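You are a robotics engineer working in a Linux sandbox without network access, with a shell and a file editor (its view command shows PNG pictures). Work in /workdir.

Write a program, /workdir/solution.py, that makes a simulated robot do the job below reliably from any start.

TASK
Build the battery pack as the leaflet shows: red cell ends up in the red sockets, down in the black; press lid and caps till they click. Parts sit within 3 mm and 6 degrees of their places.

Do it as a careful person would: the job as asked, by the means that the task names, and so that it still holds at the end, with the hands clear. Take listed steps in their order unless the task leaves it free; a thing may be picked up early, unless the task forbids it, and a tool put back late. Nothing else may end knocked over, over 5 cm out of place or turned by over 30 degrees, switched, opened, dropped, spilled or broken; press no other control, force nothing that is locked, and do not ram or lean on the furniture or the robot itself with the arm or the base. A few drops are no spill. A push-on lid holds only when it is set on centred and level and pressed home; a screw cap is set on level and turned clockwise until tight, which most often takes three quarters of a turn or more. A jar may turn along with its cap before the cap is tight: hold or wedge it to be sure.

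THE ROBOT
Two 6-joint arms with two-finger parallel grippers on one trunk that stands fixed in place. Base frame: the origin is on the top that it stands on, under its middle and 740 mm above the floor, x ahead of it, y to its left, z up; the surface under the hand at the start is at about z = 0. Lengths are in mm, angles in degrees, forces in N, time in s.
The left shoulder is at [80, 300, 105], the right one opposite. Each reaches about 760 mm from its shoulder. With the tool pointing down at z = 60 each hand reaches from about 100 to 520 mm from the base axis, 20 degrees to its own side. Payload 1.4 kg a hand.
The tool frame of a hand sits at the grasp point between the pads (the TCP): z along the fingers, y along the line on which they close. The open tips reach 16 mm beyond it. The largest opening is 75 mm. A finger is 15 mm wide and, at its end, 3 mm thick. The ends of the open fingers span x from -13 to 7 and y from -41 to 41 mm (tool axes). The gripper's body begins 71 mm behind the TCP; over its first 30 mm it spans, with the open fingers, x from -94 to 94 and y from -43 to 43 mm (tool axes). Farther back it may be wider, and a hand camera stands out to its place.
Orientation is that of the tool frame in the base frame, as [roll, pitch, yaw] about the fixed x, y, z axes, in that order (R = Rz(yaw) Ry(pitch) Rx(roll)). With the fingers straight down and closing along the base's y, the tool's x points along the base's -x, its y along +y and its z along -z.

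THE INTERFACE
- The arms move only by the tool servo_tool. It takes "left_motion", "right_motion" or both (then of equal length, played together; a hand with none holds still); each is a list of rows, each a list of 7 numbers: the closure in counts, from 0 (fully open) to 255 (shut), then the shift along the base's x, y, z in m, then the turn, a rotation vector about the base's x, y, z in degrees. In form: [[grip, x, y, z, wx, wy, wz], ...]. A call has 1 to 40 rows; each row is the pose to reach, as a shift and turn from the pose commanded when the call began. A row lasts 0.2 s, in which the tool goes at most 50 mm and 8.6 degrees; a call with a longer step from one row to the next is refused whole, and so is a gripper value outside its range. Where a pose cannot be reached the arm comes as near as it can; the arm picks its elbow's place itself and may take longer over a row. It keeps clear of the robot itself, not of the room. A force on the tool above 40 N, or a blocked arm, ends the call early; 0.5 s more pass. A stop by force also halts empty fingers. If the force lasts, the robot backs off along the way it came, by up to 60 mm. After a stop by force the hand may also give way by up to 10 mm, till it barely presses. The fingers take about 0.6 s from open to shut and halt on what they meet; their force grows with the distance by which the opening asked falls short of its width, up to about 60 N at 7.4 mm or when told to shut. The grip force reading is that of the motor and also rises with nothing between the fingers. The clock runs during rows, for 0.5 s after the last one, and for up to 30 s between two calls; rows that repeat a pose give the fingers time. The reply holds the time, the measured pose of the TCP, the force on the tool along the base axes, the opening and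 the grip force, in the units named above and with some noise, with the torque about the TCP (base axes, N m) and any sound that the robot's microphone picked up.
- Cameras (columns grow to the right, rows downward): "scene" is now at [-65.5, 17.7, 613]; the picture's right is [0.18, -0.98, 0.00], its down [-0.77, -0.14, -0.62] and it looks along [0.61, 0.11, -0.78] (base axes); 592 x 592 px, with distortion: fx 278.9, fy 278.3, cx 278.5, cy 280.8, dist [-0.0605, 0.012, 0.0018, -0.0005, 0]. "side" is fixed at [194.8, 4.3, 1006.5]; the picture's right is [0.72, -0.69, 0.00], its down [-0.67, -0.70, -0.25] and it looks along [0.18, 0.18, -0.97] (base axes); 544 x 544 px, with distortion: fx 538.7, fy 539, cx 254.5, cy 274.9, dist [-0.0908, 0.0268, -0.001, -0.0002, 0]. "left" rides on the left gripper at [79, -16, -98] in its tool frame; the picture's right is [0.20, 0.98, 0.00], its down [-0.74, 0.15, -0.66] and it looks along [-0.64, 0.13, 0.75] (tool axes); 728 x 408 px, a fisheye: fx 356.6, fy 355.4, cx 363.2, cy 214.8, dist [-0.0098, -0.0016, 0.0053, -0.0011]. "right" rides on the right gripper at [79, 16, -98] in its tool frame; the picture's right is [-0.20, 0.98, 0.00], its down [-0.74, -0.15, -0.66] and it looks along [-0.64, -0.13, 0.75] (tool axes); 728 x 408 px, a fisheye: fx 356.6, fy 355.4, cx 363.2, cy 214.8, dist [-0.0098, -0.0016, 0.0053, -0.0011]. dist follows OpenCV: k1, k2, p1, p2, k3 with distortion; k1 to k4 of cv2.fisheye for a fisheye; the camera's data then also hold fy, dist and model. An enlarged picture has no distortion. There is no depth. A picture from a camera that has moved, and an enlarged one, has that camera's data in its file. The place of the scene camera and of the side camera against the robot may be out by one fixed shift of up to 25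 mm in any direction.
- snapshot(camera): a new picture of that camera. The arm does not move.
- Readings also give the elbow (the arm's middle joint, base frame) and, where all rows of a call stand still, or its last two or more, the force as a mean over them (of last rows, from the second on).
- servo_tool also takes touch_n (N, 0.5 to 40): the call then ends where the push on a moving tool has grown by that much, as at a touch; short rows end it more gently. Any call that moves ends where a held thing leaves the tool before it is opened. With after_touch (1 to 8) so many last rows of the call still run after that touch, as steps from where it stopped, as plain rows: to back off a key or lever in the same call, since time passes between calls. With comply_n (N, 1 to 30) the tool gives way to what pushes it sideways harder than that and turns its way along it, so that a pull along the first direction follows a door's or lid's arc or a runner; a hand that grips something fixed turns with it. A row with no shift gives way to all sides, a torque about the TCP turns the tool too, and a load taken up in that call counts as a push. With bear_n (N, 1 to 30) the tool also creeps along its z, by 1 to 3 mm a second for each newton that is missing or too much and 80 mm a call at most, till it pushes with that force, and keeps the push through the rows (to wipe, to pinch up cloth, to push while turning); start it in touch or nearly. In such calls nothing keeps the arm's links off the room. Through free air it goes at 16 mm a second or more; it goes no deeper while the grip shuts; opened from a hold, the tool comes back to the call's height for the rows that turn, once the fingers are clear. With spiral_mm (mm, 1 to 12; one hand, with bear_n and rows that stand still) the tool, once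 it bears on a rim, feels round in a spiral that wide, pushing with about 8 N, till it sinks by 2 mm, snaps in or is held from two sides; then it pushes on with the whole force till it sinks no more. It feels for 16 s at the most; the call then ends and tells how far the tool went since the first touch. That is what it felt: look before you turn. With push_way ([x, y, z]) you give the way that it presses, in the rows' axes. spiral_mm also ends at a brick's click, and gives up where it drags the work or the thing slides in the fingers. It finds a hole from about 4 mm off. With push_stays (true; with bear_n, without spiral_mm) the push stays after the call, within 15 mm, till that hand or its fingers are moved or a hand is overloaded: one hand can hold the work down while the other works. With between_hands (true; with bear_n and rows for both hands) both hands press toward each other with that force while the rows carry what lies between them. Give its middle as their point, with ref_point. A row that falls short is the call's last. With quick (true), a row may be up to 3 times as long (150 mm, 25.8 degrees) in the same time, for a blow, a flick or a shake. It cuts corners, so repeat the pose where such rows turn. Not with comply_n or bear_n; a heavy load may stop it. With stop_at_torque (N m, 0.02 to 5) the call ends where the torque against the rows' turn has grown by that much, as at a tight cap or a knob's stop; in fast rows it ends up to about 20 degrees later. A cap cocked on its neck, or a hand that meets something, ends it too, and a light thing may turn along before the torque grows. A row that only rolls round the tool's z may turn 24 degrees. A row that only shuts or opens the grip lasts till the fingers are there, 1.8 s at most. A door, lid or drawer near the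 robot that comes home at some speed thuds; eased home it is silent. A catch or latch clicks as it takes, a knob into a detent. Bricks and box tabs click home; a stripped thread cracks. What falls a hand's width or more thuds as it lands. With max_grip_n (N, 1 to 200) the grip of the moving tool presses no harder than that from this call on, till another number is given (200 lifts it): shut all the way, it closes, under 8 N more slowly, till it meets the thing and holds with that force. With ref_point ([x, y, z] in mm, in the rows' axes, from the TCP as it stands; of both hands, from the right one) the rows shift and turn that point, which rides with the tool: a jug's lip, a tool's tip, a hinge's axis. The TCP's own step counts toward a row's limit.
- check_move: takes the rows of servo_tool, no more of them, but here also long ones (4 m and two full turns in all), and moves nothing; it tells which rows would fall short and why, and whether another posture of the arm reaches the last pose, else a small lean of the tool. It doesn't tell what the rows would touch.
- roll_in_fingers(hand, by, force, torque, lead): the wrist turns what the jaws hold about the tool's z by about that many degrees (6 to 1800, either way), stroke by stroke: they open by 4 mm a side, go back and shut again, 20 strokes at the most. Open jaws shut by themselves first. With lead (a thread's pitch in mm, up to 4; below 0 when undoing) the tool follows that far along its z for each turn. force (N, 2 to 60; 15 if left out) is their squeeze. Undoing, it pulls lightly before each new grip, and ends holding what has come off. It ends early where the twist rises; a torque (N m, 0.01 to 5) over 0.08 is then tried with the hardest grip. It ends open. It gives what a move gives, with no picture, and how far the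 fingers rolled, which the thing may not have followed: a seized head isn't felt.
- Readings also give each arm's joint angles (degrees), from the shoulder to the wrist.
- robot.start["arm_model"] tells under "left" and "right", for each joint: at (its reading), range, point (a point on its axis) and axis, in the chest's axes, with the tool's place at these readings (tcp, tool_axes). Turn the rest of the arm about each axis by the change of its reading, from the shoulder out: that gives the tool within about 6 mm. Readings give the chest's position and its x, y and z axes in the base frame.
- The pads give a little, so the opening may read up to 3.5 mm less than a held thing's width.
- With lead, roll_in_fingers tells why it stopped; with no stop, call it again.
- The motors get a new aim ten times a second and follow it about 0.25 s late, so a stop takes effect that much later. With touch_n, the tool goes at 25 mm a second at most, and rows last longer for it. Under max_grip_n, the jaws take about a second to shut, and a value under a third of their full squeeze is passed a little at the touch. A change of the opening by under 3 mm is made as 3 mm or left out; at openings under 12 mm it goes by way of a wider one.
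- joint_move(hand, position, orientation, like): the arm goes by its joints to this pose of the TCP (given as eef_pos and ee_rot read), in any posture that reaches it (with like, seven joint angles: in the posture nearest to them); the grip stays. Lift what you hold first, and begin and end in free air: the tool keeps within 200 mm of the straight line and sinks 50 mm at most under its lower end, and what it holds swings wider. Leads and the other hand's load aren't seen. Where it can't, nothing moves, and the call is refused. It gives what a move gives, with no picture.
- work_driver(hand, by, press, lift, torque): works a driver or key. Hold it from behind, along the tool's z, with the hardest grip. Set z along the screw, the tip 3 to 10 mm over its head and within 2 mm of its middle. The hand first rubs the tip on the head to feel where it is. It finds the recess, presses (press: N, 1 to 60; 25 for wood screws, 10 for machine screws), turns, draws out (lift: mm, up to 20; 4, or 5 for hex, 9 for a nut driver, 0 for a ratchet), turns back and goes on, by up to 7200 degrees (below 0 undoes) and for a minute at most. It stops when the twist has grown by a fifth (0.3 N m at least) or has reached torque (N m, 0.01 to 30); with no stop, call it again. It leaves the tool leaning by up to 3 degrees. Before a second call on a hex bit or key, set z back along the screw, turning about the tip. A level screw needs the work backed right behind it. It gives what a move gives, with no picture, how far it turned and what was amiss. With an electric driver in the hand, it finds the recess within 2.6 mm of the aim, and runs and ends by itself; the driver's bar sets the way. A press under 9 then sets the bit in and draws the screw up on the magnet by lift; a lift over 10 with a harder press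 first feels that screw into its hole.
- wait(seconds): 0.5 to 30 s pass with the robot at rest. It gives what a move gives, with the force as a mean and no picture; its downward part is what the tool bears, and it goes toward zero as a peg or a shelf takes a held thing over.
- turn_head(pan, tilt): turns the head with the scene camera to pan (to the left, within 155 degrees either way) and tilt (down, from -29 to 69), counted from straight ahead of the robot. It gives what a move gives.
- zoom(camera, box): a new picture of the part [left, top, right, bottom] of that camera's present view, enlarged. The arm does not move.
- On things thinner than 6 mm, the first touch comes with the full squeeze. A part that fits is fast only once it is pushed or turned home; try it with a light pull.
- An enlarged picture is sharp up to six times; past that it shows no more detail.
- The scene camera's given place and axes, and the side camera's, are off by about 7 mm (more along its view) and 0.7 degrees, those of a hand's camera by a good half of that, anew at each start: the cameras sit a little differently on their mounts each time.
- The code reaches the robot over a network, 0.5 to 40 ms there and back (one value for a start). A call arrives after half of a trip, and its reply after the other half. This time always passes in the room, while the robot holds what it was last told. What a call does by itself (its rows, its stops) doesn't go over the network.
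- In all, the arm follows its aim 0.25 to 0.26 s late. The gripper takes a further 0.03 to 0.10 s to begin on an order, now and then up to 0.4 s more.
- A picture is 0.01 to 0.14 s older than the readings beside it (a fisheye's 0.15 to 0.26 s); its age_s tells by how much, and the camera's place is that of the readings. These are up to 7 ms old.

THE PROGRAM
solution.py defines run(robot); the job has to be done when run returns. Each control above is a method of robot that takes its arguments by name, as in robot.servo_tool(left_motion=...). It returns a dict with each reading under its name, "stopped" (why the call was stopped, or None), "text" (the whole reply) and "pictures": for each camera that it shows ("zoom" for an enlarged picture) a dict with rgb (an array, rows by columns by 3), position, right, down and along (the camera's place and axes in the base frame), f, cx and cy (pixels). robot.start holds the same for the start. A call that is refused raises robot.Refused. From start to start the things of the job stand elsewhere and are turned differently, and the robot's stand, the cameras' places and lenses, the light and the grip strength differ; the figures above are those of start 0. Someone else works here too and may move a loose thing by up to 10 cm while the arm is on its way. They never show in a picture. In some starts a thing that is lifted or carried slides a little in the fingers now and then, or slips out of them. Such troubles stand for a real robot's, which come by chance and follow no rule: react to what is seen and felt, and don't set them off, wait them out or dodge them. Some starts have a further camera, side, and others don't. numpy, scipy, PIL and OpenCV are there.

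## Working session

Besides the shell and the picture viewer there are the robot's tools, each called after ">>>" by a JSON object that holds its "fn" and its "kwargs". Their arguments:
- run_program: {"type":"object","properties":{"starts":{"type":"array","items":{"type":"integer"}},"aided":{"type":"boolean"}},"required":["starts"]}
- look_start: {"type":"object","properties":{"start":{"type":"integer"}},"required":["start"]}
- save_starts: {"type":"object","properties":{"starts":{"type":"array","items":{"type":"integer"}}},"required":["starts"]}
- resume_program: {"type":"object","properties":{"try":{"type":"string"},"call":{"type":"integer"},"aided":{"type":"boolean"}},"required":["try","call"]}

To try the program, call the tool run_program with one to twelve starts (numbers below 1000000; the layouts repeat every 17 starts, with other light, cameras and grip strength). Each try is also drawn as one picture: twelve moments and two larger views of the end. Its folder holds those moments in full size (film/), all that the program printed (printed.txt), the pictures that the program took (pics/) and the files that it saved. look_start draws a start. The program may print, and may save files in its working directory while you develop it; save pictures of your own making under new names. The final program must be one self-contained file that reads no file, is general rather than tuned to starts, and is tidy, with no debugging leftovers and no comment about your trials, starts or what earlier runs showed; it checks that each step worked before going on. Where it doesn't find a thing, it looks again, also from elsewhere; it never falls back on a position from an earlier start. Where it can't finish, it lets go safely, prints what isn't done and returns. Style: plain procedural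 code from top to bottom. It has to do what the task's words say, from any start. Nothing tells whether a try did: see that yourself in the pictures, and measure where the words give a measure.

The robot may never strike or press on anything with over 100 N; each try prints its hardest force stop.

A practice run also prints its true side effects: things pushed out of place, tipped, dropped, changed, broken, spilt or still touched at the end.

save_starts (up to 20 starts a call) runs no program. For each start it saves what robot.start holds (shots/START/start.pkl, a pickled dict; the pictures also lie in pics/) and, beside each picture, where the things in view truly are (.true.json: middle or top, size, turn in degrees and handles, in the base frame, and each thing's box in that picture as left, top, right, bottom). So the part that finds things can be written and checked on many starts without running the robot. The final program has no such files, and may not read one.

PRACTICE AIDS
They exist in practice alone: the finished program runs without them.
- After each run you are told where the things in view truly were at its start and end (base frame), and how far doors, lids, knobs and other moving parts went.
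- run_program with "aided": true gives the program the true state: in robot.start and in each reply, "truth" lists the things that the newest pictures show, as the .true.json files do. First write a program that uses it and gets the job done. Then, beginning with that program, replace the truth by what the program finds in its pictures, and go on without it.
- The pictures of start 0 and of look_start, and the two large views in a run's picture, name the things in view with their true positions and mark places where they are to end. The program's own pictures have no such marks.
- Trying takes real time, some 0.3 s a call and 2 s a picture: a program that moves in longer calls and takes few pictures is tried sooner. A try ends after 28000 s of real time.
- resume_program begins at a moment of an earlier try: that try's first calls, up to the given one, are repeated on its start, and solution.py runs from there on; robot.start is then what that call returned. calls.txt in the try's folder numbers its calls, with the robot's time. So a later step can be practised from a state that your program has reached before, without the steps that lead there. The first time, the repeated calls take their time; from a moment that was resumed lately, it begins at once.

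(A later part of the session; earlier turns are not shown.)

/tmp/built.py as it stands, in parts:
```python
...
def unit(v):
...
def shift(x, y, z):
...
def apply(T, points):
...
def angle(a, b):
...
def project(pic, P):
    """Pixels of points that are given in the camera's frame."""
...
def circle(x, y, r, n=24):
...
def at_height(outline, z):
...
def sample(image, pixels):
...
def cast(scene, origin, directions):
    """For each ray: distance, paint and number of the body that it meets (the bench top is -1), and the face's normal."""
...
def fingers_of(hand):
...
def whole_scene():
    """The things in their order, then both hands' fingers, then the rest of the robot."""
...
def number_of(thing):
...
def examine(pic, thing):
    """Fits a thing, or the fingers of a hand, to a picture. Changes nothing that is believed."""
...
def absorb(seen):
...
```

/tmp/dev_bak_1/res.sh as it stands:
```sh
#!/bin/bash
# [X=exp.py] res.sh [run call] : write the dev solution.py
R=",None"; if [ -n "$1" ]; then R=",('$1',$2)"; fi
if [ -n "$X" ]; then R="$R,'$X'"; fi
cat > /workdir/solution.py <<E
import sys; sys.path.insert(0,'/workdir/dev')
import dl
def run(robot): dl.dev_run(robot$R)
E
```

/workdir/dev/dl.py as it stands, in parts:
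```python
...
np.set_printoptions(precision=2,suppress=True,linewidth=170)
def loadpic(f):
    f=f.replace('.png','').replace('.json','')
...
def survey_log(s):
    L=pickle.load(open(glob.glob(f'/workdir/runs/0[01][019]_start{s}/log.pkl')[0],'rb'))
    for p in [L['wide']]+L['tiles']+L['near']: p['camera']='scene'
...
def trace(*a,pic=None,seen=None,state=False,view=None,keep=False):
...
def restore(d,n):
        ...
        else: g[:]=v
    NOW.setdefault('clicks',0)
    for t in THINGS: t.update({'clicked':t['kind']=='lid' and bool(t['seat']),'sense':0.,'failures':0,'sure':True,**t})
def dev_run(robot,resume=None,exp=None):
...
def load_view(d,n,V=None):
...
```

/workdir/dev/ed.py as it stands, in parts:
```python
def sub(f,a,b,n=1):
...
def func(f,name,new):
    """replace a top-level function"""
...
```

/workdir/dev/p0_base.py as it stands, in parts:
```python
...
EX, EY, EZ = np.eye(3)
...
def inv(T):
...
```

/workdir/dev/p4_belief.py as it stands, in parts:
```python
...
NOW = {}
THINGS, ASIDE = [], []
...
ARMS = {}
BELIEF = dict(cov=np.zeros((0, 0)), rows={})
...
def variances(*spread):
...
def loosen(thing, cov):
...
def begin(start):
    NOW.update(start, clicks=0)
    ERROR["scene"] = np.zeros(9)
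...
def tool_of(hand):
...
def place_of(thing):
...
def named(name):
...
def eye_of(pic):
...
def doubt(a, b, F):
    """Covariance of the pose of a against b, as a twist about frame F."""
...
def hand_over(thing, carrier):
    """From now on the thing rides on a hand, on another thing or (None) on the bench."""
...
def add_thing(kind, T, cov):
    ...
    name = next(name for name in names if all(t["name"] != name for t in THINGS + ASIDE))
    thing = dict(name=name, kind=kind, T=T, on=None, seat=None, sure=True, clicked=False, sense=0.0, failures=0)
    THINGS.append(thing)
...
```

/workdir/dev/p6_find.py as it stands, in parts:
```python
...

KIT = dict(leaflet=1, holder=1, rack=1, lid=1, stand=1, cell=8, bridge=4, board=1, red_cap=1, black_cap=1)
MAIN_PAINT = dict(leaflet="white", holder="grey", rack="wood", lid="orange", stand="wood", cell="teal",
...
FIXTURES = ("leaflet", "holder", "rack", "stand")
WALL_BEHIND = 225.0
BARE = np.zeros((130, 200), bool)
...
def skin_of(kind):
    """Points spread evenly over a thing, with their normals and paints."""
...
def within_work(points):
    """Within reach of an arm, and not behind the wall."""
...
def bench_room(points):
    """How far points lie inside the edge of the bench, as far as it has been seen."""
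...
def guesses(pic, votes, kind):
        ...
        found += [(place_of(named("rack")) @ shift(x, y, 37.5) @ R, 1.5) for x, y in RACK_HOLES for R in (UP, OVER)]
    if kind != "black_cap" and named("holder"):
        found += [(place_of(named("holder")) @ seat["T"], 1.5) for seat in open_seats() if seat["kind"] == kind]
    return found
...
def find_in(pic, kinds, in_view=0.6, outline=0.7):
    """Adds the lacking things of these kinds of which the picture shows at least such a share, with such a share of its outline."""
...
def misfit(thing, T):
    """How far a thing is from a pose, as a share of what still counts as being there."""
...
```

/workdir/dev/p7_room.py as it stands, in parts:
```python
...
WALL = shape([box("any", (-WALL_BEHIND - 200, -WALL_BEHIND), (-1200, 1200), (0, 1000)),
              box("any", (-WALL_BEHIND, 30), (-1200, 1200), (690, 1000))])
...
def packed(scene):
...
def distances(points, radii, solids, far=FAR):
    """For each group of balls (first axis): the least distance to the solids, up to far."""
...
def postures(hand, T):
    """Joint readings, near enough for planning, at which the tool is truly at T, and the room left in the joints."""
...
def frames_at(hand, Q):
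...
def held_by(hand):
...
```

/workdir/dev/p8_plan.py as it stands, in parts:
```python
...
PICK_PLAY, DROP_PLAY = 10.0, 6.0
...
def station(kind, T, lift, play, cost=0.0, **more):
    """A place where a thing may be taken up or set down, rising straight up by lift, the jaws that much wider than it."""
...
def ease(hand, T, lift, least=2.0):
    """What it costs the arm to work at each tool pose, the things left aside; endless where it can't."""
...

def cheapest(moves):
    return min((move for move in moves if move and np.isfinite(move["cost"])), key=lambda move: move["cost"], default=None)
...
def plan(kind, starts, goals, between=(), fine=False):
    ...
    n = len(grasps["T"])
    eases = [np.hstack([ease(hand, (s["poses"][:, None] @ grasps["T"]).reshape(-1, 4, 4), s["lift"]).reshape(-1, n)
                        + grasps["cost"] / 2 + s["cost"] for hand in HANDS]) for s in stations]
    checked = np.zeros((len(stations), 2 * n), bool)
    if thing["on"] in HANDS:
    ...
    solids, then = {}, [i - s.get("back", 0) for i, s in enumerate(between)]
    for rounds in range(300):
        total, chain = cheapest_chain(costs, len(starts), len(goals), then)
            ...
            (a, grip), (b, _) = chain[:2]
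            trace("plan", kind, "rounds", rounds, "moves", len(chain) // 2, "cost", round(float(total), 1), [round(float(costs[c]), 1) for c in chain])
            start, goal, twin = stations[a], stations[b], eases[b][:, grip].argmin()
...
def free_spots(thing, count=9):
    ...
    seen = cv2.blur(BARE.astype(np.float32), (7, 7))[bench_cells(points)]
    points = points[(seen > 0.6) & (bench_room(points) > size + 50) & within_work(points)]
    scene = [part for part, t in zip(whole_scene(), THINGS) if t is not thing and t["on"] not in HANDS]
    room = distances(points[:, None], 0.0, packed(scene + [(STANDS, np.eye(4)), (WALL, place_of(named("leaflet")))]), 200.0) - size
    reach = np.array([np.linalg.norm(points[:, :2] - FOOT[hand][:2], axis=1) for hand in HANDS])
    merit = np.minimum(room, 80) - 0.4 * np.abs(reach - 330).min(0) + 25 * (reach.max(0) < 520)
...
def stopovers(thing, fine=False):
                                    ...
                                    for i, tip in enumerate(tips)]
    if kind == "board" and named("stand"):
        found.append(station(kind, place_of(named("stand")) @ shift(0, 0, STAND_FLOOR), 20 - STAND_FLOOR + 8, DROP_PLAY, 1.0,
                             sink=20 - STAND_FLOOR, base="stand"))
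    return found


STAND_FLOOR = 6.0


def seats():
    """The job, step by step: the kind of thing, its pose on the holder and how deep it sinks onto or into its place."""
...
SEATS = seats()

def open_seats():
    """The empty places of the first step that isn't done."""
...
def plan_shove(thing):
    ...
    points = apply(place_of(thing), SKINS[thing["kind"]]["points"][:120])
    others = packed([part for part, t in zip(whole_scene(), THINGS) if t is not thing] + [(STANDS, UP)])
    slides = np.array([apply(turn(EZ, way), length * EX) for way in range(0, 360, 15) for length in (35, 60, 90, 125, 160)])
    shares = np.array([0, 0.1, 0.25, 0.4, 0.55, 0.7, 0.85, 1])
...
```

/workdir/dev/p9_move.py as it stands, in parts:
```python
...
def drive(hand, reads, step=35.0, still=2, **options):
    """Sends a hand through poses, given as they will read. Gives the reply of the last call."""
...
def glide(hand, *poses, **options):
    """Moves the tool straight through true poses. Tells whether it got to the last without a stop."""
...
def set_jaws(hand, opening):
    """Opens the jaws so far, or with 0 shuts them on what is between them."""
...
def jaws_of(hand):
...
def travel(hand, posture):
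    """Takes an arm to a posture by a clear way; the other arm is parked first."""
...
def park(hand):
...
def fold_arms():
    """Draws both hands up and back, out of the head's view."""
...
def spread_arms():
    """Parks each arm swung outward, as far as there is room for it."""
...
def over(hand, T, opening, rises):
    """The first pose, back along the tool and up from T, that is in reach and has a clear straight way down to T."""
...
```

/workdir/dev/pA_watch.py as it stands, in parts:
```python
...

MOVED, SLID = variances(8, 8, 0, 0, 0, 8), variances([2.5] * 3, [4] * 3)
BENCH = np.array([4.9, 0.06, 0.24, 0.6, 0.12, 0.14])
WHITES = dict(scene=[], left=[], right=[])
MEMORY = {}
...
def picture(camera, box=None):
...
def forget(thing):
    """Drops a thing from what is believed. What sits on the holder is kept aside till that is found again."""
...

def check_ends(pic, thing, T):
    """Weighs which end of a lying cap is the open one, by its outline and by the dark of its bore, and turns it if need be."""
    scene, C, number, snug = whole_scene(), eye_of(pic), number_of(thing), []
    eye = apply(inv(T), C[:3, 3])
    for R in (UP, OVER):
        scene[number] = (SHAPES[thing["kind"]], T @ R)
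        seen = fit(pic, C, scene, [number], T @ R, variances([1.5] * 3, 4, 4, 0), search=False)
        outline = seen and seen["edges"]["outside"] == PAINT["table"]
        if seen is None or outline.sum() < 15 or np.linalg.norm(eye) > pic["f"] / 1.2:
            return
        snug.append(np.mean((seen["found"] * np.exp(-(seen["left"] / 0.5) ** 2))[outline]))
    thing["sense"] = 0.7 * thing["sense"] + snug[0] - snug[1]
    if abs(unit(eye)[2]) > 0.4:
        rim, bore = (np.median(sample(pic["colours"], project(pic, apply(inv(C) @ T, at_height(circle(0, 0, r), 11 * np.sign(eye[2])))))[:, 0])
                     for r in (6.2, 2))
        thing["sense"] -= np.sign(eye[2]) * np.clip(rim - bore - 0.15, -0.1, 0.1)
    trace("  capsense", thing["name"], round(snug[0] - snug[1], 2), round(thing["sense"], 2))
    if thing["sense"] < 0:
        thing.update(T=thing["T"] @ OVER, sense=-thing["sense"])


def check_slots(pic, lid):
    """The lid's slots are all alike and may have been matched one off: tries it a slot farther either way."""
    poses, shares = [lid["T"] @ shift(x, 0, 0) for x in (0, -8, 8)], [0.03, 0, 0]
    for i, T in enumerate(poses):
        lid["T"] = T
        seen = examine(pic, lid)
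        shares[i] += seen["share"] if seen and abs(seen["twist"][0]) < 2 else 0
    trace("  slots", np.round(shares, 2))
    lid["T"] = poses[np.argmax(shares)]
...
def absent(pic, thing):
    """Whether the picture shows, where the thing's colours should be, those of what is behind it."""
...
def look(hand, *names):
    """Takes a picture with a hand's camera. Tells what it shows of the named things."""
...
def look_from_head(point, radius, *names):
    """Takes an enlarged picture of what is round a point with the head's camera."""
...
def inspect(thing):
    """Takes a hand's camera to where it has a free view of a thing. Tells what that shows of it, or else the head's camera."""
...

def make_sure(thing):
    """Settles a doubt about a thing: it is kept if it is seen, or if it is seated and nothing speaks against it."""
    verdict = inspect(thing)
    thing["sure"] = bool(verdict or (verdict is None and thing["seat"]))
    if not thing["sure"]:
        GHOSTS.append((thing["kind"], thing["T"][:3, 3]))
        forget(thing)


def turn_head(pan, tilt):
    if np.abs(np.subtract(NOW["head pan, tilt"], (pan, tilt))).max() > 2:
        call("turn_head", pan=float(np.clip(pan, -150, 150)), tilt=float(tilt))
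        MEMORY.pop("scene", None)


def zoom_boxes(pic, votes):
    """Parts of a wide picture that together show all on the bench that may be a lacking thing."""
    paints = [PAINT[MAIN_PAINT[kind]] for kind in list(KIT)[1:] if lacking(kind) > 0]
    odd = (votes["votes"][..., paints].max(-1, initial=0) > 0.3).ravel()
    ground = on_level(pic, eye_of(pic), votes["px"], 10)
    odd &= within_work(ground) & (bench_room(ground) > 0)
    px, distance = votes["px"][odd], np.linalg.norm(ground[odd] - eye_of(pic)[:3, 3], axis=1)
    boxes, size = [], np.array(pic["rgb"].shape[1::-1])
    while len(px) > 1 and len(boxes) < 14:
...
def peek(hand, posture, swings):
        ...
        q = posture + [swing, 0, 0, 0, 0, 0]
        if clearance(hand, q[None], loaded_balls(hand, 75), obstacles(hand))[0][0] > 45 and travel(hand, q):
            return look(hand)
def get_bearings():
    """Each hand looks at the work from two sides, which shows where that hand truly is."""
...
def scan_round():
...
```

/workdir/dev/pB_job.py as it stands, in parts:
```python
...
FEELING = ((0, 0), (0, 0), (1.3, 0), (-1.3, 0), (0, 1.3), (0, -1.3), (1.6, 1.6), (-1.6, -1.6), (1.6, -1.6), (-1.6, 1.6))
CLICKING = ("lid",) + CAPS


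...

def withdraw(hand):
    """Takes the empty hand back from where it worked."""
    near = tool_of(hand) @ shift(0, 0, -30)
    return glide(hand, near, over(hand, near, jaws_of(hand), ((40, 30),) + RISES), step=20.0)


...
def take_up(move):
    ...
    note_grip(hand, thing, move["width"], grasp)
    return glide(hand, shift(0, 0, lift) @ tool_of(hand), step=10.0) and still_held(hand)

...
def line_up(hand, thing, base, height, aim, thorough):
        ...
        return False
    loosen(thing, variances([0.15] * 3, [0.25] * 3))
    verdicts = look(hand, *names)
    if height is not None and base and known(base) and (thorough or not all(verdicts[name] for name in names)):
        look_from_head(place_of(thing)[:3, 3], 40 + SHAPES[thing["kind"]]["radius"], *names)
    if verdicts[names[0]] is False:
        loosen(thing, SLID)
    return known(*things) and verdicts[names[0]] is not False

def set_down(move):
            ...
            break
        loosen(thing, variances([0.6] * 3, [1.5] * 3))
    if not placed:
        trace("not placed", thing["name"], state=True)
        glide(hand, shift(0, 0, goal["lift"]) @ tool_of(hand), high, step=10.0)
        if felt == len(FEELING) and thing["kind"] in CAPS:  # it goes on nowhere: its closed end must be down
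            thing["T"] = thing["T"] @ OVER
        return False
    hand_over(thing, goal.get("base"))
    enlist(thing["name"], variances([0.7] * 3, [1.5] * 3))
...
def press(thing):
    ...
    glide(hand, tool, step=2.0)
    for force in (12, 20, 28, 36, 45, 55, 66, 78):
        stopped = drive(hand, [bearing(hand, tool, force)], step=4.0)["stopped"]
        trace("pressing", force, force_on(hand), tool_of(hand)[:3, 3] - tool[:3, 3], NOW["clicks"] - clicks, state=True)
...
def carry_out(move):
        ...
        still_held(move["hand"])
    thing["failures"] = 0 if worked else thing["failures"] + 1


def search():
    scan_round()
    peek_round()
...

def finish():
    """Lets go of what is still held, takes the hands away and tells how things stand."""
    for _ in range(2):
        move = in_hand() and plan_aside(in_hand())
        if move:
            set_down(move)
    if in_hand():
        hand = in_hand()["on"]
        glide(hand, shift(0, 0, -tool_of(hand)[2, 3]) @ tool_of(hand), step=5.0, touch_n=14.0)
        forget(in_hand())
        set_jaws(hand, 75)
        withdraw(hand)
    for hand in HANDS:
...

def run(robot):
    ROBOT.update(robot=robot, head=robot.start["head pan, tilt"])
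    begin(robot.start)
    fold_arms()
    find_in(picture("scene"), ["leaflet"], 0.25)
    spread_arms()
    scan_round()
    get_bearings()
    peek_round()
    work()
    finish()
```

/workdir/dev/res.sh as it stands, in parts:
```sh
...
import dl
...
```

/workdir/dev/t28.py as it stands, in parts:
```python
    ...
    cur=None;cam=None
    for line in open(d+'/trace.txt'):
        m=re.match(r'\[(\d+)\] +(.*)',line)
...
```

View /tmp/a.png

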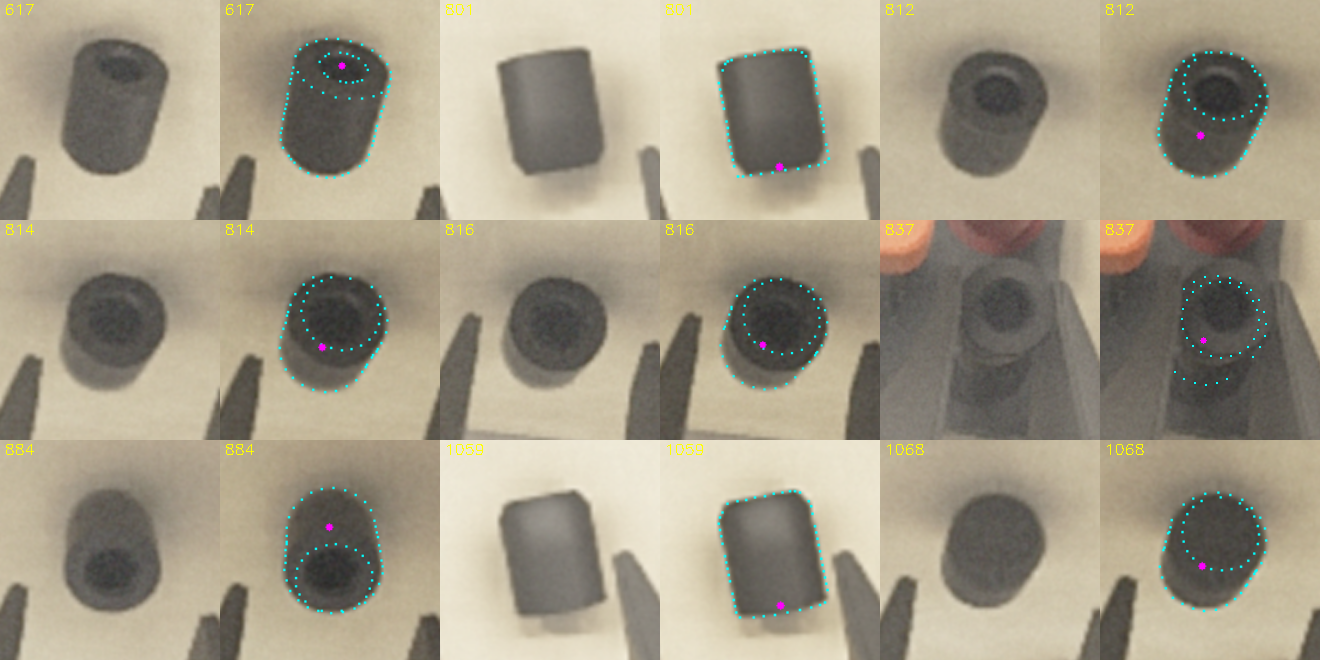

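```bash
cd /workdir/dev; cat > t31.py <<'E'
from dl import *
import re
rows=[]
for d in sorted(glob.glob('/workdir/runs/02[3-5]_start*')):
    if not os.path.exists(d+'/log.pkl'): continue
    _,log,V=pickle.load(open(d+'/log.pkl','rb'))[:3]
    lines=[l for l in open(d+'/trace.txt') if 'capsense' in l]
    for kind in CAPS:
        Ls=[(int(re.match(r'\[(\d+)',l).group(1)),)+tuple(map(float,l.split()[-2:])) for l in lines if kind in l]
        if '025_start83' in d and kind=='black_cap': Ls=[l for l in Ls if l[0]<777]
        last=max([i for i,l in enumerate(Ls) if l[2]<0],default=-1)
        for n,snug,sense in Ls[last+1:]:
            if n not in V or Ls[-1][2]<0.2: continue
            pic,C,scene,names=load_view(d,n,V)
            if kind not in names: continue
            i=names.index(kind); T=scene[i][1]; eye=apply(inv(T),C[:3,3]); ez=unit(eye)[2]; z=11*np.sign(ez)
            ring=lambda r,x,y:np.median(sample(pic['colours'],project(pic,apply(inv(C)@T,at_height(circle(x,y,r),z))))[:,0])
            def sect(r,x,y): return sample(pic['colours'],project(pic,apply(inv(C)@T,at_height(circle(x,y,r),z))))[:,0]
            c0=ring(6.2,0,0)-ring(2,0,0)
            c1=max(np.percentile(sect(5.8,x,y),25)-ring(2,x,y) for x in (-1.2,0,1.2) for y in (-1.2,0,1.2))
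            rows.append((kind=='red_cap',ez,pic['f']/np.linalg.norm(eye),snug,c0,c1,n,int(d.split('start')[1])))
pickle.dump(np.array(rows),open('/tmp/caps.pkl','wb'))
E
OMP_NUM_THREADS=1 python t31.py; python - <<'E'
import pickle,numpy as np
np.set_printoptions(precision=2,suppress=True,linewidth=170)
R=pickle.load(open('/tmp/caps.pkl','rb')); print(len(R))
for red in (0,1):
  print('red',red)
  for a,b in ((-1,-.8),(-.8,-.6),(-.6,-.4),(-.4,-.2),(-.2,0),(0,.2),(.2,.4),(.4,.6),(.6,.8),(.8,1)):
    k=(R[:,0]==red)&(R[:,1]>=a)&(R[:,1]<b)
    if k.any(): print((a,b),k.sum(),'snug',np.percentile(R[k,3],[0,10,50,90]),'c0',np.percentile(R[k,4],[0,10,50,90,100]),'c1',np.percentile(R[k,5],[0,10,50,90,100]))
E
```

```text
521
red 0
(-1, -0.8) 3 snug [-0.01 -0.01  0.01  0.04] c0 [0.26 0.26 0.28 0.31 0.31] c1 [0.25 0.26 0.28 0.3  0.3 ]
(-0.8, -0.6) 41 snug [-0.07  0.    0.15  0.25] c0 [0.17 0.19 0.23 0.33 0.39] c1 [0.14 0.16 0.22 0.3  0.37]
(-0.6, -0.4) 31 snug [0.09 0.1  0.2  0.29] c0 [0.08 0.17 0.28 0.31 0.33] c1 [0.13 0.15 0.23 0.31 0.35]
(-0.4, -0.2) 11 snug [0.09 0.14 0.21 0.27] c0 [0.04 0.17 0.31 0.44 0.47] c1 [0.07 0.15 0.19 0.3  0.35]
(-0.2, 0) 19 snug [0.07 0.08 0.17 0.22] c0 [-0.05 -0.02  0.01  0.1   0.14] c1 [-0.16 -0.12 -0.05  0.01  0.08]
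(0, 0.2) 55 snug [0.07 0.11 0.18 0.27] c0 [-0.04 -0.01  0.06  0.2   0.33] c1 [-0.13 -0.1  -0.06  0.07  0.19]
(0.2, 0.4) 32 snug [0.19 0.2  0.33 0.39] c0 [-0.06 -0.01  0.02  0.16  0.23] c1 [-0.24 -0.03  0.01  0.04  0.05]
(0.4, 0.6) 24 snug [0.13 0.2  0.27 0.32] c0 [-0.16  0.01  0.06  0.17  0.22] c1 [-0.01  0.01  0.02  0.04  0.05]
(0.6, 0.8) 21 snug [-0.04  0.03  0.13  0.23] c0 [-0.03  0.01  0.06  0.12  0.17] c1 [-0.01  0.01  0.03  0.15  0.16]
(0.8, 1) 31 snug [-0.08 -0.04  0.02  0.09] c0 [-0.03 -0.01 -0.    0.02  0.14] c1 [-0.01 -0.    0.01  0.03  0.05]
red 1
(-1, -0.8) 25 snug [-0.16 -0.12 -0.03  0.05] c0 [0.32 0.36 0.43 0.59 0.68] c1 [0.33 0.38 0.44 0.58 0.67]
(-0.8, -0.6) 43 snug [-0.06 -0.03  0.09  0.21] c0 [0.33 0.38 0.43 0.52 0.61] c1 [0.28 0.31 0.4  0.48 0.6 ]
(-0.6, -0.4) 18 snug [0.02 0.06 0.18 0.23] c0 [0.   0.35 0.43 0.49 0.58] c1 [0.   0.39 0.45 0.51 0.51]
(-0.4, -0.2) 28 snug [-0.04  0.11  0.2   0.25] c0 [0.19 0.23 0.42 0.51 0.53] c1 [0.1  0.18 0.32 0.38 0.53]
(-0.2, 0) 24 snug [0.07 0.09 0.15 0.23] c0 [-0.09 -0.02  0.02  0.18  0.25] c1 [-0.14 -0.08 -0.04  0.07  0.12]
(0, 0.2) 49 snug [0.05 0.1  0.15 0.25] c0 [-0.08 -0.03  0.02  0.05  0.1 ] c1 [-0.19 -0.12 -0.01  0.02  0.05]
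(0.2, 0.4) 16 snug [0.04 0.16 0.19 0.3 ] c0 [0.04 0.06 0.11 0.23 0.26] c1 [-0.04 -0.01  0.04  0.07  0.08]
(0.4, 0.6) 22 snug [0.09 0.13 0.22 0.31] c0 [0.02 0.04 0.12 0.21 0.22] c1 [0.01 0.03 0.04 0.08 0.09]
(0.6, 0.8) 12 snug [0.05 0.11 0.15 0.24] c0 [0.01 0.01 0.06 0.07 0.11] c1 [0.   0.   0.02 0.04 0.05]
(0.8, 1) 16 snug [-0.04  0.    0.04  0.1 ] c0 [-0.03 -0.03 -0.01  0.02  0.1 ] c1 [-0.04 -0.01  0.01  0.04  0.06]
```

```bash
cd /workdir/dev; python - <<'E'
from ed import *
func('pA_watch.py','check_ends','''
def check_ends(pic, thing, T):
    """Weighs which end of a cap is the open one, from the side by its outline and from an end by the dark of its bore.
    Turns it if need be."""
    scene, C, number = whole_scene(), eye_of(pic), number_of(thing)
    eye = apply(inv(T), C[:3, 3])
    if np.linalg.norm(eye) > pic["f"] / 1.2:
        return
    facing, snug, bore = unit(eye)[2], [0.0, 0.0], 0.0

    def brightness(x, y, r):
        return sample(pic["colours"], project(pic, apply(inv(C) @ T, at_height(circle(x, y, r), 11 * np.sign(facing)))))[:, 0]

    for i, R in enumerate((UP, OVER) if abs(facing) < 0.7 else ()):
        scene[number] = (SHAPES[thing["kind"]], T @ R)
        seen = fit(pic, C, scene, [number], T @ R, variances([1.5] * 3, 4, 4, 0), search=False)
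        outline = seen and seen["edges"]["outside"] == PAINT["table"]
        if seen is None or outline.sum() < 15:
            return
        snug[i] = np.mean((seen["found"] * np.exp(-(seen["left"] / 0.5) ** 2))[outline])
    if abs(facing) > 0.4 and np.sum(cast(scene, C[:3, 3], unit(apply(T, at_height(circle(0, 0, 5.8), 11 * np.sign(facing))) - C[:3, 3]))[2] != number) < 2:
        dark = max(np.percentile(brightness(x, y, 5.8), 25) - np.median(brightness(x, y, 2))
                   for x in (-1.2, 0, 1.2) for y in (-1.2, 0, 1.2))
        bore = np.sign(facing) * np.clip(3 * (dark - 0.1), -0.25, 0.45)
    thing["sense"] = 0.7 * thing["sense"] + snug[0] - snug[1] - bore
    trace("  capsense", thing["name"], round(snug[0] - snug[1] - bore, 2), round(thing["sense"], 2))
    if thing["sense"] < 0:
        thing.update(T=thing["T"] @ OVER, sense=-thing["sense"])
''')
sub('pA_watch.py','''    if abs(facing) > 0.4 and np.sum(cast(scene, C[:3, 3], unit(apply(T, at_height(circle(0, 0, 5.8), 11 * np.sign(facing))) - C[:3, 3]))[2] != number) < 2:
''','''    if abs(facing) > 0.4 and np.all(cast(scene, C[:3, 3], unit(on_end(0, 0, 5.8) - C[:3, 3]))[2] == number):
''')
sub('pA_watch.py','''    def brightness(x, y, r):
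        return sample(pic["colours"], project(pic, apply(inv(C) @ T, at_height(circle(x, y, r), 11 * np.sign(facing)))))[:, 0]
''','''    def on_end(x, y, r):
        return apply(T, at_height(circle(x, y, r), 11 * np.sign(facing)))

    def brightness(x, y, r):
        return sample(pic["colours"], project(pic, apply(inv(C), on_end(x, y, r))))[:, 0]
''')
func('pA_watch.py','sight','''
def examine_widely(pic, thing, seen):
    """Fits a thing once more as if it had been moved, and gives the better fit. The belief stays loose only if that is the new one."""
    before = BELIEF["cov"].copy()
    loosen(thing, MOVED if thing["on"] is None else SLIPPED if thing["on"] in HANDS else SLID)
    again = examine(pic, thing)
    trace("  again", thing["name"], round(seen["share"], 2), round(seen["surprise"]), again and (round(again["share"], 2), again["twist"]))
    if again and again["share"] > max(0.5, seen["share"] + (0.15 if seen["surprise"] <= 20 else -0.05)):
        return again
    BELIEF["cov"] = before
    return seen


def sight(pic, thing):
    """Corrects the belief by a thing in a picture. True if it is there, False if it isn't, None if the picture can't tell."""
    seen = examine(pic, thing)
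    if seen is None or seen["count"] < 15:
        return None
    spread, loose = seen["spread"], thing["on"] is None
    movable = thing["on"] == pic["camera"] if thing["on"] in HANDS else thing["failures"] or not (thing["seat"] and thing["sure"])
    if movable and (seen["share"] < 0.55 or seen["surprise"] > 20):
        seen = examine_widely(pic, thing, seen)
    trace("  sight", thing["name"], "share %.2f count %d surprise %.0f spread %.1f" % (seen["share"], seen["count"], seen["surprise"], spread), seen["twist"])
    if seen["share"] < (0.3 if seen["count"] > 200 and seen["surprise"] < 10 else 0.4):
        thing["missed"] += loose and seen["share"] < 0.15 and seen["count"] > 60
        return False if thing["missed"] > 3 or (spread < 8 and absent(pic, thing)) else None
    if seen["surprise"] > 20 and not movable:
        thing["sure"] &= not (thing["seat"] and seen["share"] > 0.7 and seen["count"] > 60)
        return None
    if seen["surprise"] > 60 and loose and thing["kind"] not in FIXTURES:  # it doesn't rest the way it was thought to
        return False
    absorb(seen)
    thing.update(missed=0, sure=thing["sure"] or bool(seen["share"] > 0.7 and seen["count"] > 25 and not thing["seat"]))
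    if thing["kind"] in CAPS and loose:
        check_ends(pic, thing, seen["T"])
    if thing["kind"] == "lid" and not thing["seat"]:
        check_slots(pic, thing)
    return True
''')
sub('pA_watch.py','''MOVED, SLID = variances(8, 8, 0, 0, 0, 8), variances([2.5] * 3, [4] * 3)
''','''MOVED, SLID = variances(8, 8, 0, 0, 0, 8), variances([2.5] * 3, [4] * 3)
SLIPPED = variances(2.5, 0.4, 2.5, 0.8, 4, 0.8)  # along the pads
''')
sub('p4_belief.py','sense=0.0, failures=0)','sense=0.0, failures=0, missed=0)')
sub('p4_belief.py','NOW.update(start, clicks=0)','NOW.update(start, clicks=0, setbacks=0)')
sub('dl.py',"NOW.setdefault('clicks',0)","NOW.setdefault('clicks',0); NOW.setdefault('setbacks',0); SKINS['holder']=skin_of('holder')")
sub('dl.py',"'failures':0,'sure':True,**t})","'failures':0,'missed':0,'sure':True,**t})")
sub('dl.py',"for t in THINGS: t.update({'clicked'","for t in THINGS+ASIDE: t.update({'clicked'")
func('pA_watch.py','make_sure','''
def make_sure(thing):
    """Settles a doubt about a thing: it is kept if it is seen, or if it is seated and nothing speaks against it."""
    verdict = inspect(thing)
    thing["sure"] = bool(verdict or (verdict is None and thing["seat"]))
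    if not thing["sure"]:
        GHOSTS.append((thing["kind"], place_of(thing)[:3, 3]))
        forget(thing)
    elif verdict and thing["seat"] and thing["kind"] != "cell" and misfit(thing, seat_of(thing)) > 1.2:
        thing.update(seat=None, clicked=False)
        hand_over(thing, None)


def check_step(step):
    """Looks over the things of a step that is done. Those that the head's camera can't make out are put in doubt."""
    things = [thing for thing in THINGS if any(thing["seat"] == seat["name"] for seat in step)]
    for hand in HANDS:
        park(hand)
    verdicts = look_from_head(place_of(named("holder"))[:3, 3] + 40 * EZ, 130, "holder", *[thing["name"] for thing in things])
    for thing in things:
        thing["sure"] = bool(verdicts[thing["name"]])
    trace("checked", verdicts)
''')
sub('p8_plan.py','''def open_seats():''','''def seat_of(thing):
    return place_of(named("holder")) @ next(seat["T"] for step in SEATS for seat in step if seat["name"] == thing["seat"])


def open_seats():''')
sub('p8_plan.py','''    points = points[(seen > 0.6) & (bench_room(points) > size + 50) & within_work(points)]
    scene = [part for part, t in zip(whole_scene(), THINGS) if t is not thing and t["on"] not in HANDS]
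    room = distances(points[:, None], 0.0, packed(scene + [(STANDS, np.eye(4)), (WALL, place_of(named("leaflet")))]), 200.0) - size
''','''    points = points[(seen > 0.6) & (bench_room(points) > size + 50) & within_work(points)]
    room = distances(points[:, None], 0.0, packed(standing((thing["name"],))), 200.0) - size
''')
func('p7_room.py','obstacles','''
def standing(without=()):
    """All that stands on the bench or behind it, bar the arms."""
    parts = [part for part, t in zip(whole_scene(), THINGS) if t["on"] not in HANDS and t["name"] not in without]
    return parts + [(STANDS, UP)] + ([(WALL, place_of(named("leaflet")))] if named("leaflet") else [])


def obstacles(hand, without=()):
    """All that a hand has to keep clear of while the other is parked, bar the bench top and its own arm."""
    other = HANDS[1 - HANDS.index(hand)]
    parked = frames_at(other, ARMS[other]["park"])
    return packed(standing(without) + list(zip(LINKS[other], parked)) + [(fingers_of(other), parked[3])])
''')
sub('p8_plan.py','''    others = packed([part for part, t in zip(whole_scene(), THINGS) if t is not thing] + [(STANDS, UP)])
''','''    others = packed(standing((thing["name"],)))
''')
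sub('p8_plan.py','''    eases = [np.hstack([ease(hand, (s["poses"][:, None] @ grasps["T"]).reshape(-1, 4, 4), s["lift"]).reshape(-1, n)
                        + grasps["cost"] / 2 + s["cost"] for hand in HANDS]) for s in stations]
''','''    eases = [np.hstack([station_costs(hand, s, grasps) for hand in HANDS]) for s in stations]
''')
sub('p8_plan.py','''def cheapest(moves):''','''def station_costs(hand, place, grasps):
    """What each grasp costs a hand at each pose of a station. At a seat the camera should look down on it.
    After setbacks chance has a say, so that another way is tried."""
    T = (place["poses"][:, None] @ grasps["T"]).reshape(-1, 4, 4)
    grazing = np.clip((angle(T[:, :3, :3] @ ARMS[hand]["mount"][:3, 3], EZ) - 70) / 10, 0, 3) * ("seat" in place)
    rng = np.random.default_rng([NOW["setbacks"], HANDS.index(hand)])
    whim = min(NOW["setbacks"], 4) * (1 + grasps["T"][:, :3, 2] @ unit(rng.normal(size=3)) + 2 * rng.random()) / 4
    return (ease(hand, T, place["lift"]) + grazing).reshape(len(place["poses"]), -1) + grasps["cost"] / 2 + place["cost"] + whim


def cheapest(moves):''')
sub('p8_plan.py','for rounds in range(300):','for _ in range(300):')
sub('p8_plan.py','"rounds", rounds,','"rounds", _,')

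# the job
sub('pB_job.py','''        withdraw(hand)
        loosen(thing, MOVED)
        return False
''','''        withdraw(hand)
        forget(thing)
        look(hand)
        return False
''')
func('pB_job.py','still_held','''
def let_go(thing):
    """Lowers a held thing by feel alone, where it is if there is room or else onto a free spot, and opens the jaws."""
    hand, opening = thing["on"], min(thing["width"] + 2 * PICK_PLAY, 75)
    points = apply(place_of(thing), SKINS[thing["kind"]]["points"])
    down = shift(0, 0, -points[:, 2].min())
    low = down @ tool_of(hand)
    free = min(distances(apply(down, points)[None], 0.0, obstacles(hand))[0], bench_room(points).min() - 20) > 3
    move = None if free and workable(hand, low, opening, 8, thing) else plan_aside(thing)
    if move:
        aside = move["to"] @ move["grasp"]
        arrived = travel(hand, postures(hand, over(hand, aside, jaws_of(hand), ((0, 70), (0, 40), (0, 20))))[0])
        low = aside if arrived else shift(0, 0, -tool_of(hand)[2, 3]) @ tool_of(hand)
    glide(hand, low, step=5.0, touch_n=18.0)
    forget(thing)
    set_jaws(hand, opening)
    withdraw(hand)


def still_held(hand):
    """Whether the jaws are still as wide as what they took. What has slipped and caught again is put down."""
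    thing = held_by(hand)
    if thing and jaws_of(hand) < thing["width"] - 6:
        print("The %s slipped in the %s hand." % (spoken(thing), hand))
        drive(hand, [], still=6)
        if jaws_of(hand) > 0.5:
            let_go(thing)
        else:
            forget(thing)
    return held_by(hand) is not None
''')
sub('pB_job.py','''    loosen(thing, variances([0.15] * 3, [0.25] * 3))
''','''    loosen(thing, SLIPPED / 250)
''')
sub('pB_job.py','''    if verdicts[names[0]] is False:
        loosen(thing, SLID)
''','''    if verdicts[names[0]] is False:
        loosen(thing, SLIPPED)
''')
sub('pB_job.py','''        loosen(thing, variances([0.6] * 3, [1.5] * 3))
''','''        loosen(thing, SLIPPED / 10)
''')
sub('pB_job.py','''        if felt == len(FEELING) and thing["kind"] in CAPS:  # it goes on nowhere: its closed end must be down
            thing["T"] = thing["T"] @ OVER
        return False
''','''        thing.update(failures=thing["failures"] + 2 * (felt > 2), sense=0.0)
        return False
''')
sub('pB_job.py','''    for force in (12, 20, 28, 36, 45, 55, 66, 78):
''','''    for force in PRESSES[:5 + 2 * thing["failures"]]:
''')
sub('pB_job.py','''CLICKING = ("lid",) + CAPS
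''','''CLICKING, PRESSES = ("lid",) + CAPS, (12, 20, 28, 36, 45, 55, 66, 78)
''')
sub('pB_job.py','''    thing["failures"] = 0 if worked else thing["failures"] + 1


def search''','''    thing["failures"] = 0 if worked else thing["failures"] + 1
    NOW["setbacks"] += not worked


def search''')
func('pB_job.py','work','''
def steps_done():
    filled = [thing["seat"] for thing in THINGS + ASIDE if thing["clicked"] or thing["kind"] not in CLICKING]
    return [step for step in SEATS if all(seat["name"] in filled for seat in step)]


def work():
    """Goes on step by step till all is done and checked, or till nothing has come of many tries."""
    tries, missed, done, checked = 0, sum(map(lacking, KIT)), 0, len(steps_done())
    while tries < 24:
        trace("state", keep=True)
        doubtful, free = [thing for thing in THINGS if not thing["sure"]], not in_hand()
        if not named("holder") or (free and not doubtful and sum(map(lacking, KIT)) > missed):
            search()
            missed, tries = sum(map(lacking, KIT)), tries + 2
        elif free and doubtful:
            make_sure(doubtful[0])
        elif free and len(steps_done()) > checked:
            check_step(steps_done()[-1])
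            checked = len(steps_done())
        elif unclicked():
            thing = unclicked()[0]
            trace("MOVE press", thing["name"])
            thing["failures"] = 0 if press(thing) else thing["failures"] + 1
            if thing["failures"] > 2 and known(thing):
                thing.update(seat=None, failures=0)
        elif open_seats():
            move = next_move(open_seats())
            if move:
                carry_out(move)
            else:
                search()
                tries += 6
        else:
            break
        missed, checked = min(missed, sum(map(lacking, KIT))), min(checked, len(steps_done()))
        filled = sum(bool(thing["seat"]) + thing["clicked"] for thing in THINGS + ASIDE)
        tries, NOW["setbacks"] = (0, 0) if filled > done else (tries + 1, NOW["setbacks"])
        done = max(done, filled)
''')
func('pB_job.py','finish','''
def finish():
    """Lets go of what is still held, takes the hands away and tells how things stand."""
    if in_hand():
        let_go(in_hand())
    for hand in HANDS:
        park(hand)
    filled = [thing["seat"] for thing in THINGS + ASIDE]
    undone = [seat["name"] for step in SEATS for seat in step if seat["name"] not in filled]
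    undone += ["click of the " + spoken(thing) for thing in unclicked()]
    print("Not done: " + "; ".join(undone) + "." if undone else "The pack is built.")
''')
func('pB_job.py','run','''
def run(robot):
    ROBOT.update(robot=robot, head=robot.start["head pan, tilt"])
    begin(robot.start)
    fold_arms()
    find_in(picture("scene"), ["leaflet"], 0.25)
    spread_arms()
    try:
        scan_round()
        get_bearings()
        peek_round()
        work()
    except robot.Refused as refusal:
        print("The robot refused a call:", refusal)
    finish()
''')
E
grep -n "untwist\|yaw_of\|joints_of\|doubt(" p*.py | grep -v "trace(" ; OMP_NUM_THREADS=1 python -c "import dl"; sed -n 1,60p t22.py
```

```text
p0_base.py:53:def untwist(T):
p0_base.py:62:def yaw_of(T):
p1_kin.py:15:def joints_of(hand, reading):
p4_belief.py:161:def doubt(a, b, F):
# offline: plan the whole job on surveyed layouts, with drawn arm errors
from sim import *
import time
for a in sys.argv[1:]:
    s=int(a); layout(s%17); t0=time.time(); out=[]; n=0
    rng=np.random.default_rng(s)
    if s>=17:
        for h in HANDS: ERROR[h][6:12]=rng.normal(size=6)*[1,1,1,2,2,2]
    for k in KIT:
        if lacking(k): out.append('LACK'+k)
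    for step in SEATS:
        todo=list(step)
        while todo:
            t1=time.time(); m=next_move(todo); n+=1
            if m is None or n>6:
                k=todo[0]['kind']; bad=[t for t in THINGS if t['kind']==k and not t['seat']]
                out.append(f'{k}:FAIL{[t["T"][:2,3].round() for t in bad]}'); x=todo.pop(0); n=0
                if bad: THINGS[:]=[t for t in THINGS if t is not bad[0]]
                continue
            t=m['thing']; t['T']=m['to'] if 'to' in m else shift(*m['slide'])@t['T']; m.setdefault('goal',{}); m['way']=f"slide{m['slide'][:2].round()}t{angle(-EZ,m['tool'][:3,2]):.0f}" if 'slide' in m else ''; slow=f"<{time.time()-t1:.0f}s>" if time.time()-t1>20 else ''
            if 'seat' in m['goal']:
                t['seat']=m['goal']['seat']; todo=[x for x in todo if x['name']!=t['seat']]
                if t['kind'] in CLICKING: p=plan_press(t); slow+='/NOPRESS' if not p else f'/{p[0][0]}{angle(-EZ,p[1][:3,2]):.0f}' if angle(-EZ,p[1][:3,2])>35 else ''
                if n>1 or slow or m['cost']>11: out.append(f"{t['kind'][:3]}{m['hand'][0].upper()}{m['cost']:.0f}{slow}")
                n=0
            else: out.append(f"({m.get('way','')}{m['hand'][0].upper()}{m['cost']:.0f}{m['goal'].get('base','')}{slow})")
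    print(s%17,s,round(time.time()-t0),' '.join(out),flush=True)
```

```bash
cd /workdir/dev; python - <<'E'
from ed import *
import re
out=''
for f,n in (('p0_base.py','untwist'),('p0_base.py','yaw_of'),('p1_kin.py','joints_of'),('p4_belief.py','doubt')):
    s=open(f).read(); m=re.search(r'^def '+n+r'\(.*?\n\n\n',s,re.S|re.M); out+=m.group(0).rstrip()+'\n'; open(f,'w').write(s.replace(m.group(0),''))
sub('dl.py','def loadpic(f):',out+'def loadpic(f):')
sub('p6_find.py','''    if kind != "black_cap" and named("holder"):
''','''    if kind == "board" and named("stand"):
        found.append((place_of(named("stand")) @ shift(0, 0, STAND_FLOOR), 1.5))
    if kind != "black_cap" and named("holder"):
''')
sub('p8_plan.py','''STAND_FLOOR = 6.0


''','')
sub('p6_find.py','WALL_BEHIND = 225.0','WALL_BEHIND, STAND_FLOOR = 225.0, 6.0')
E
OMP_NUM_THREADS=1 timeout 570 python t22.py 17 18 19 20 21 22 23 24 25 26 27 28 29 30 31 32 33
```

```text
0 17 17 celL14 (R16) redR9 (R14) blaR7
1 18 21 (R24stand) boaR9 (R11) redL4 (R11) blaL4
2 19 24 (L16) celL5 celL12 (L21) celR8 (L22) (R14stand) boaL3
3 20 13 (L12) boaL5 (L14) blaL3
4 21 18 (L23) (R12) celL2 (R15) boaL8
5 22 9 (R22) (R15stand) boaL4
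6 23 49 briL12 (slide[-139.  -80.]t52R7<27s>) briR3 (R23stand) boaL6 (slide[-139.  -80.]t45R8) (R15) redL4
7 24 13 (L23) (R16stand) boaL5 (R11) redL4
8 25 13 (L12) redL5 (L16) blaL5
9 26 18 (R23) (R16stand) boaR5 (R20) redL7
10 27 20 (L13) celL5 (R15) boaL8 (L16) redR9
11 28 20 briR12 (slide[-139.  -80.]t30R4) (R25) (R17stand) boaR5
12 29 111 (slide[-52. -30.]t66L17<30s>) (slide[ -63. -108.]t52L13<31s>) briR8 (L32) (L19stand) boaL5 (slide[-25. -25.]t45L11) (slide[-113. -113.]t45R8) (R12) redL4 (slide[-160.    0.]t30L4) (L12) blaL5
13 30 25 (R23) (R16stand) boaR4 (slide[-155.   41.]t45R7) redR5 (R14) blaL5
14 31 19 (R13) boaL4 (L12) redL4 (L15) blaL4
15 32 13 (L12) boaL5 (L12) blaL5
16 33 26 (L13) boaL5 (L21) (L13) blaL3
```

```bash
cd /workdir/dev; ./res.sh; cat ../solution.py
```

```text
import sys; sys.path.insert(0,'/workdir/dev')
import dl
def run(robot): dl.dev_run(robot,None)
```

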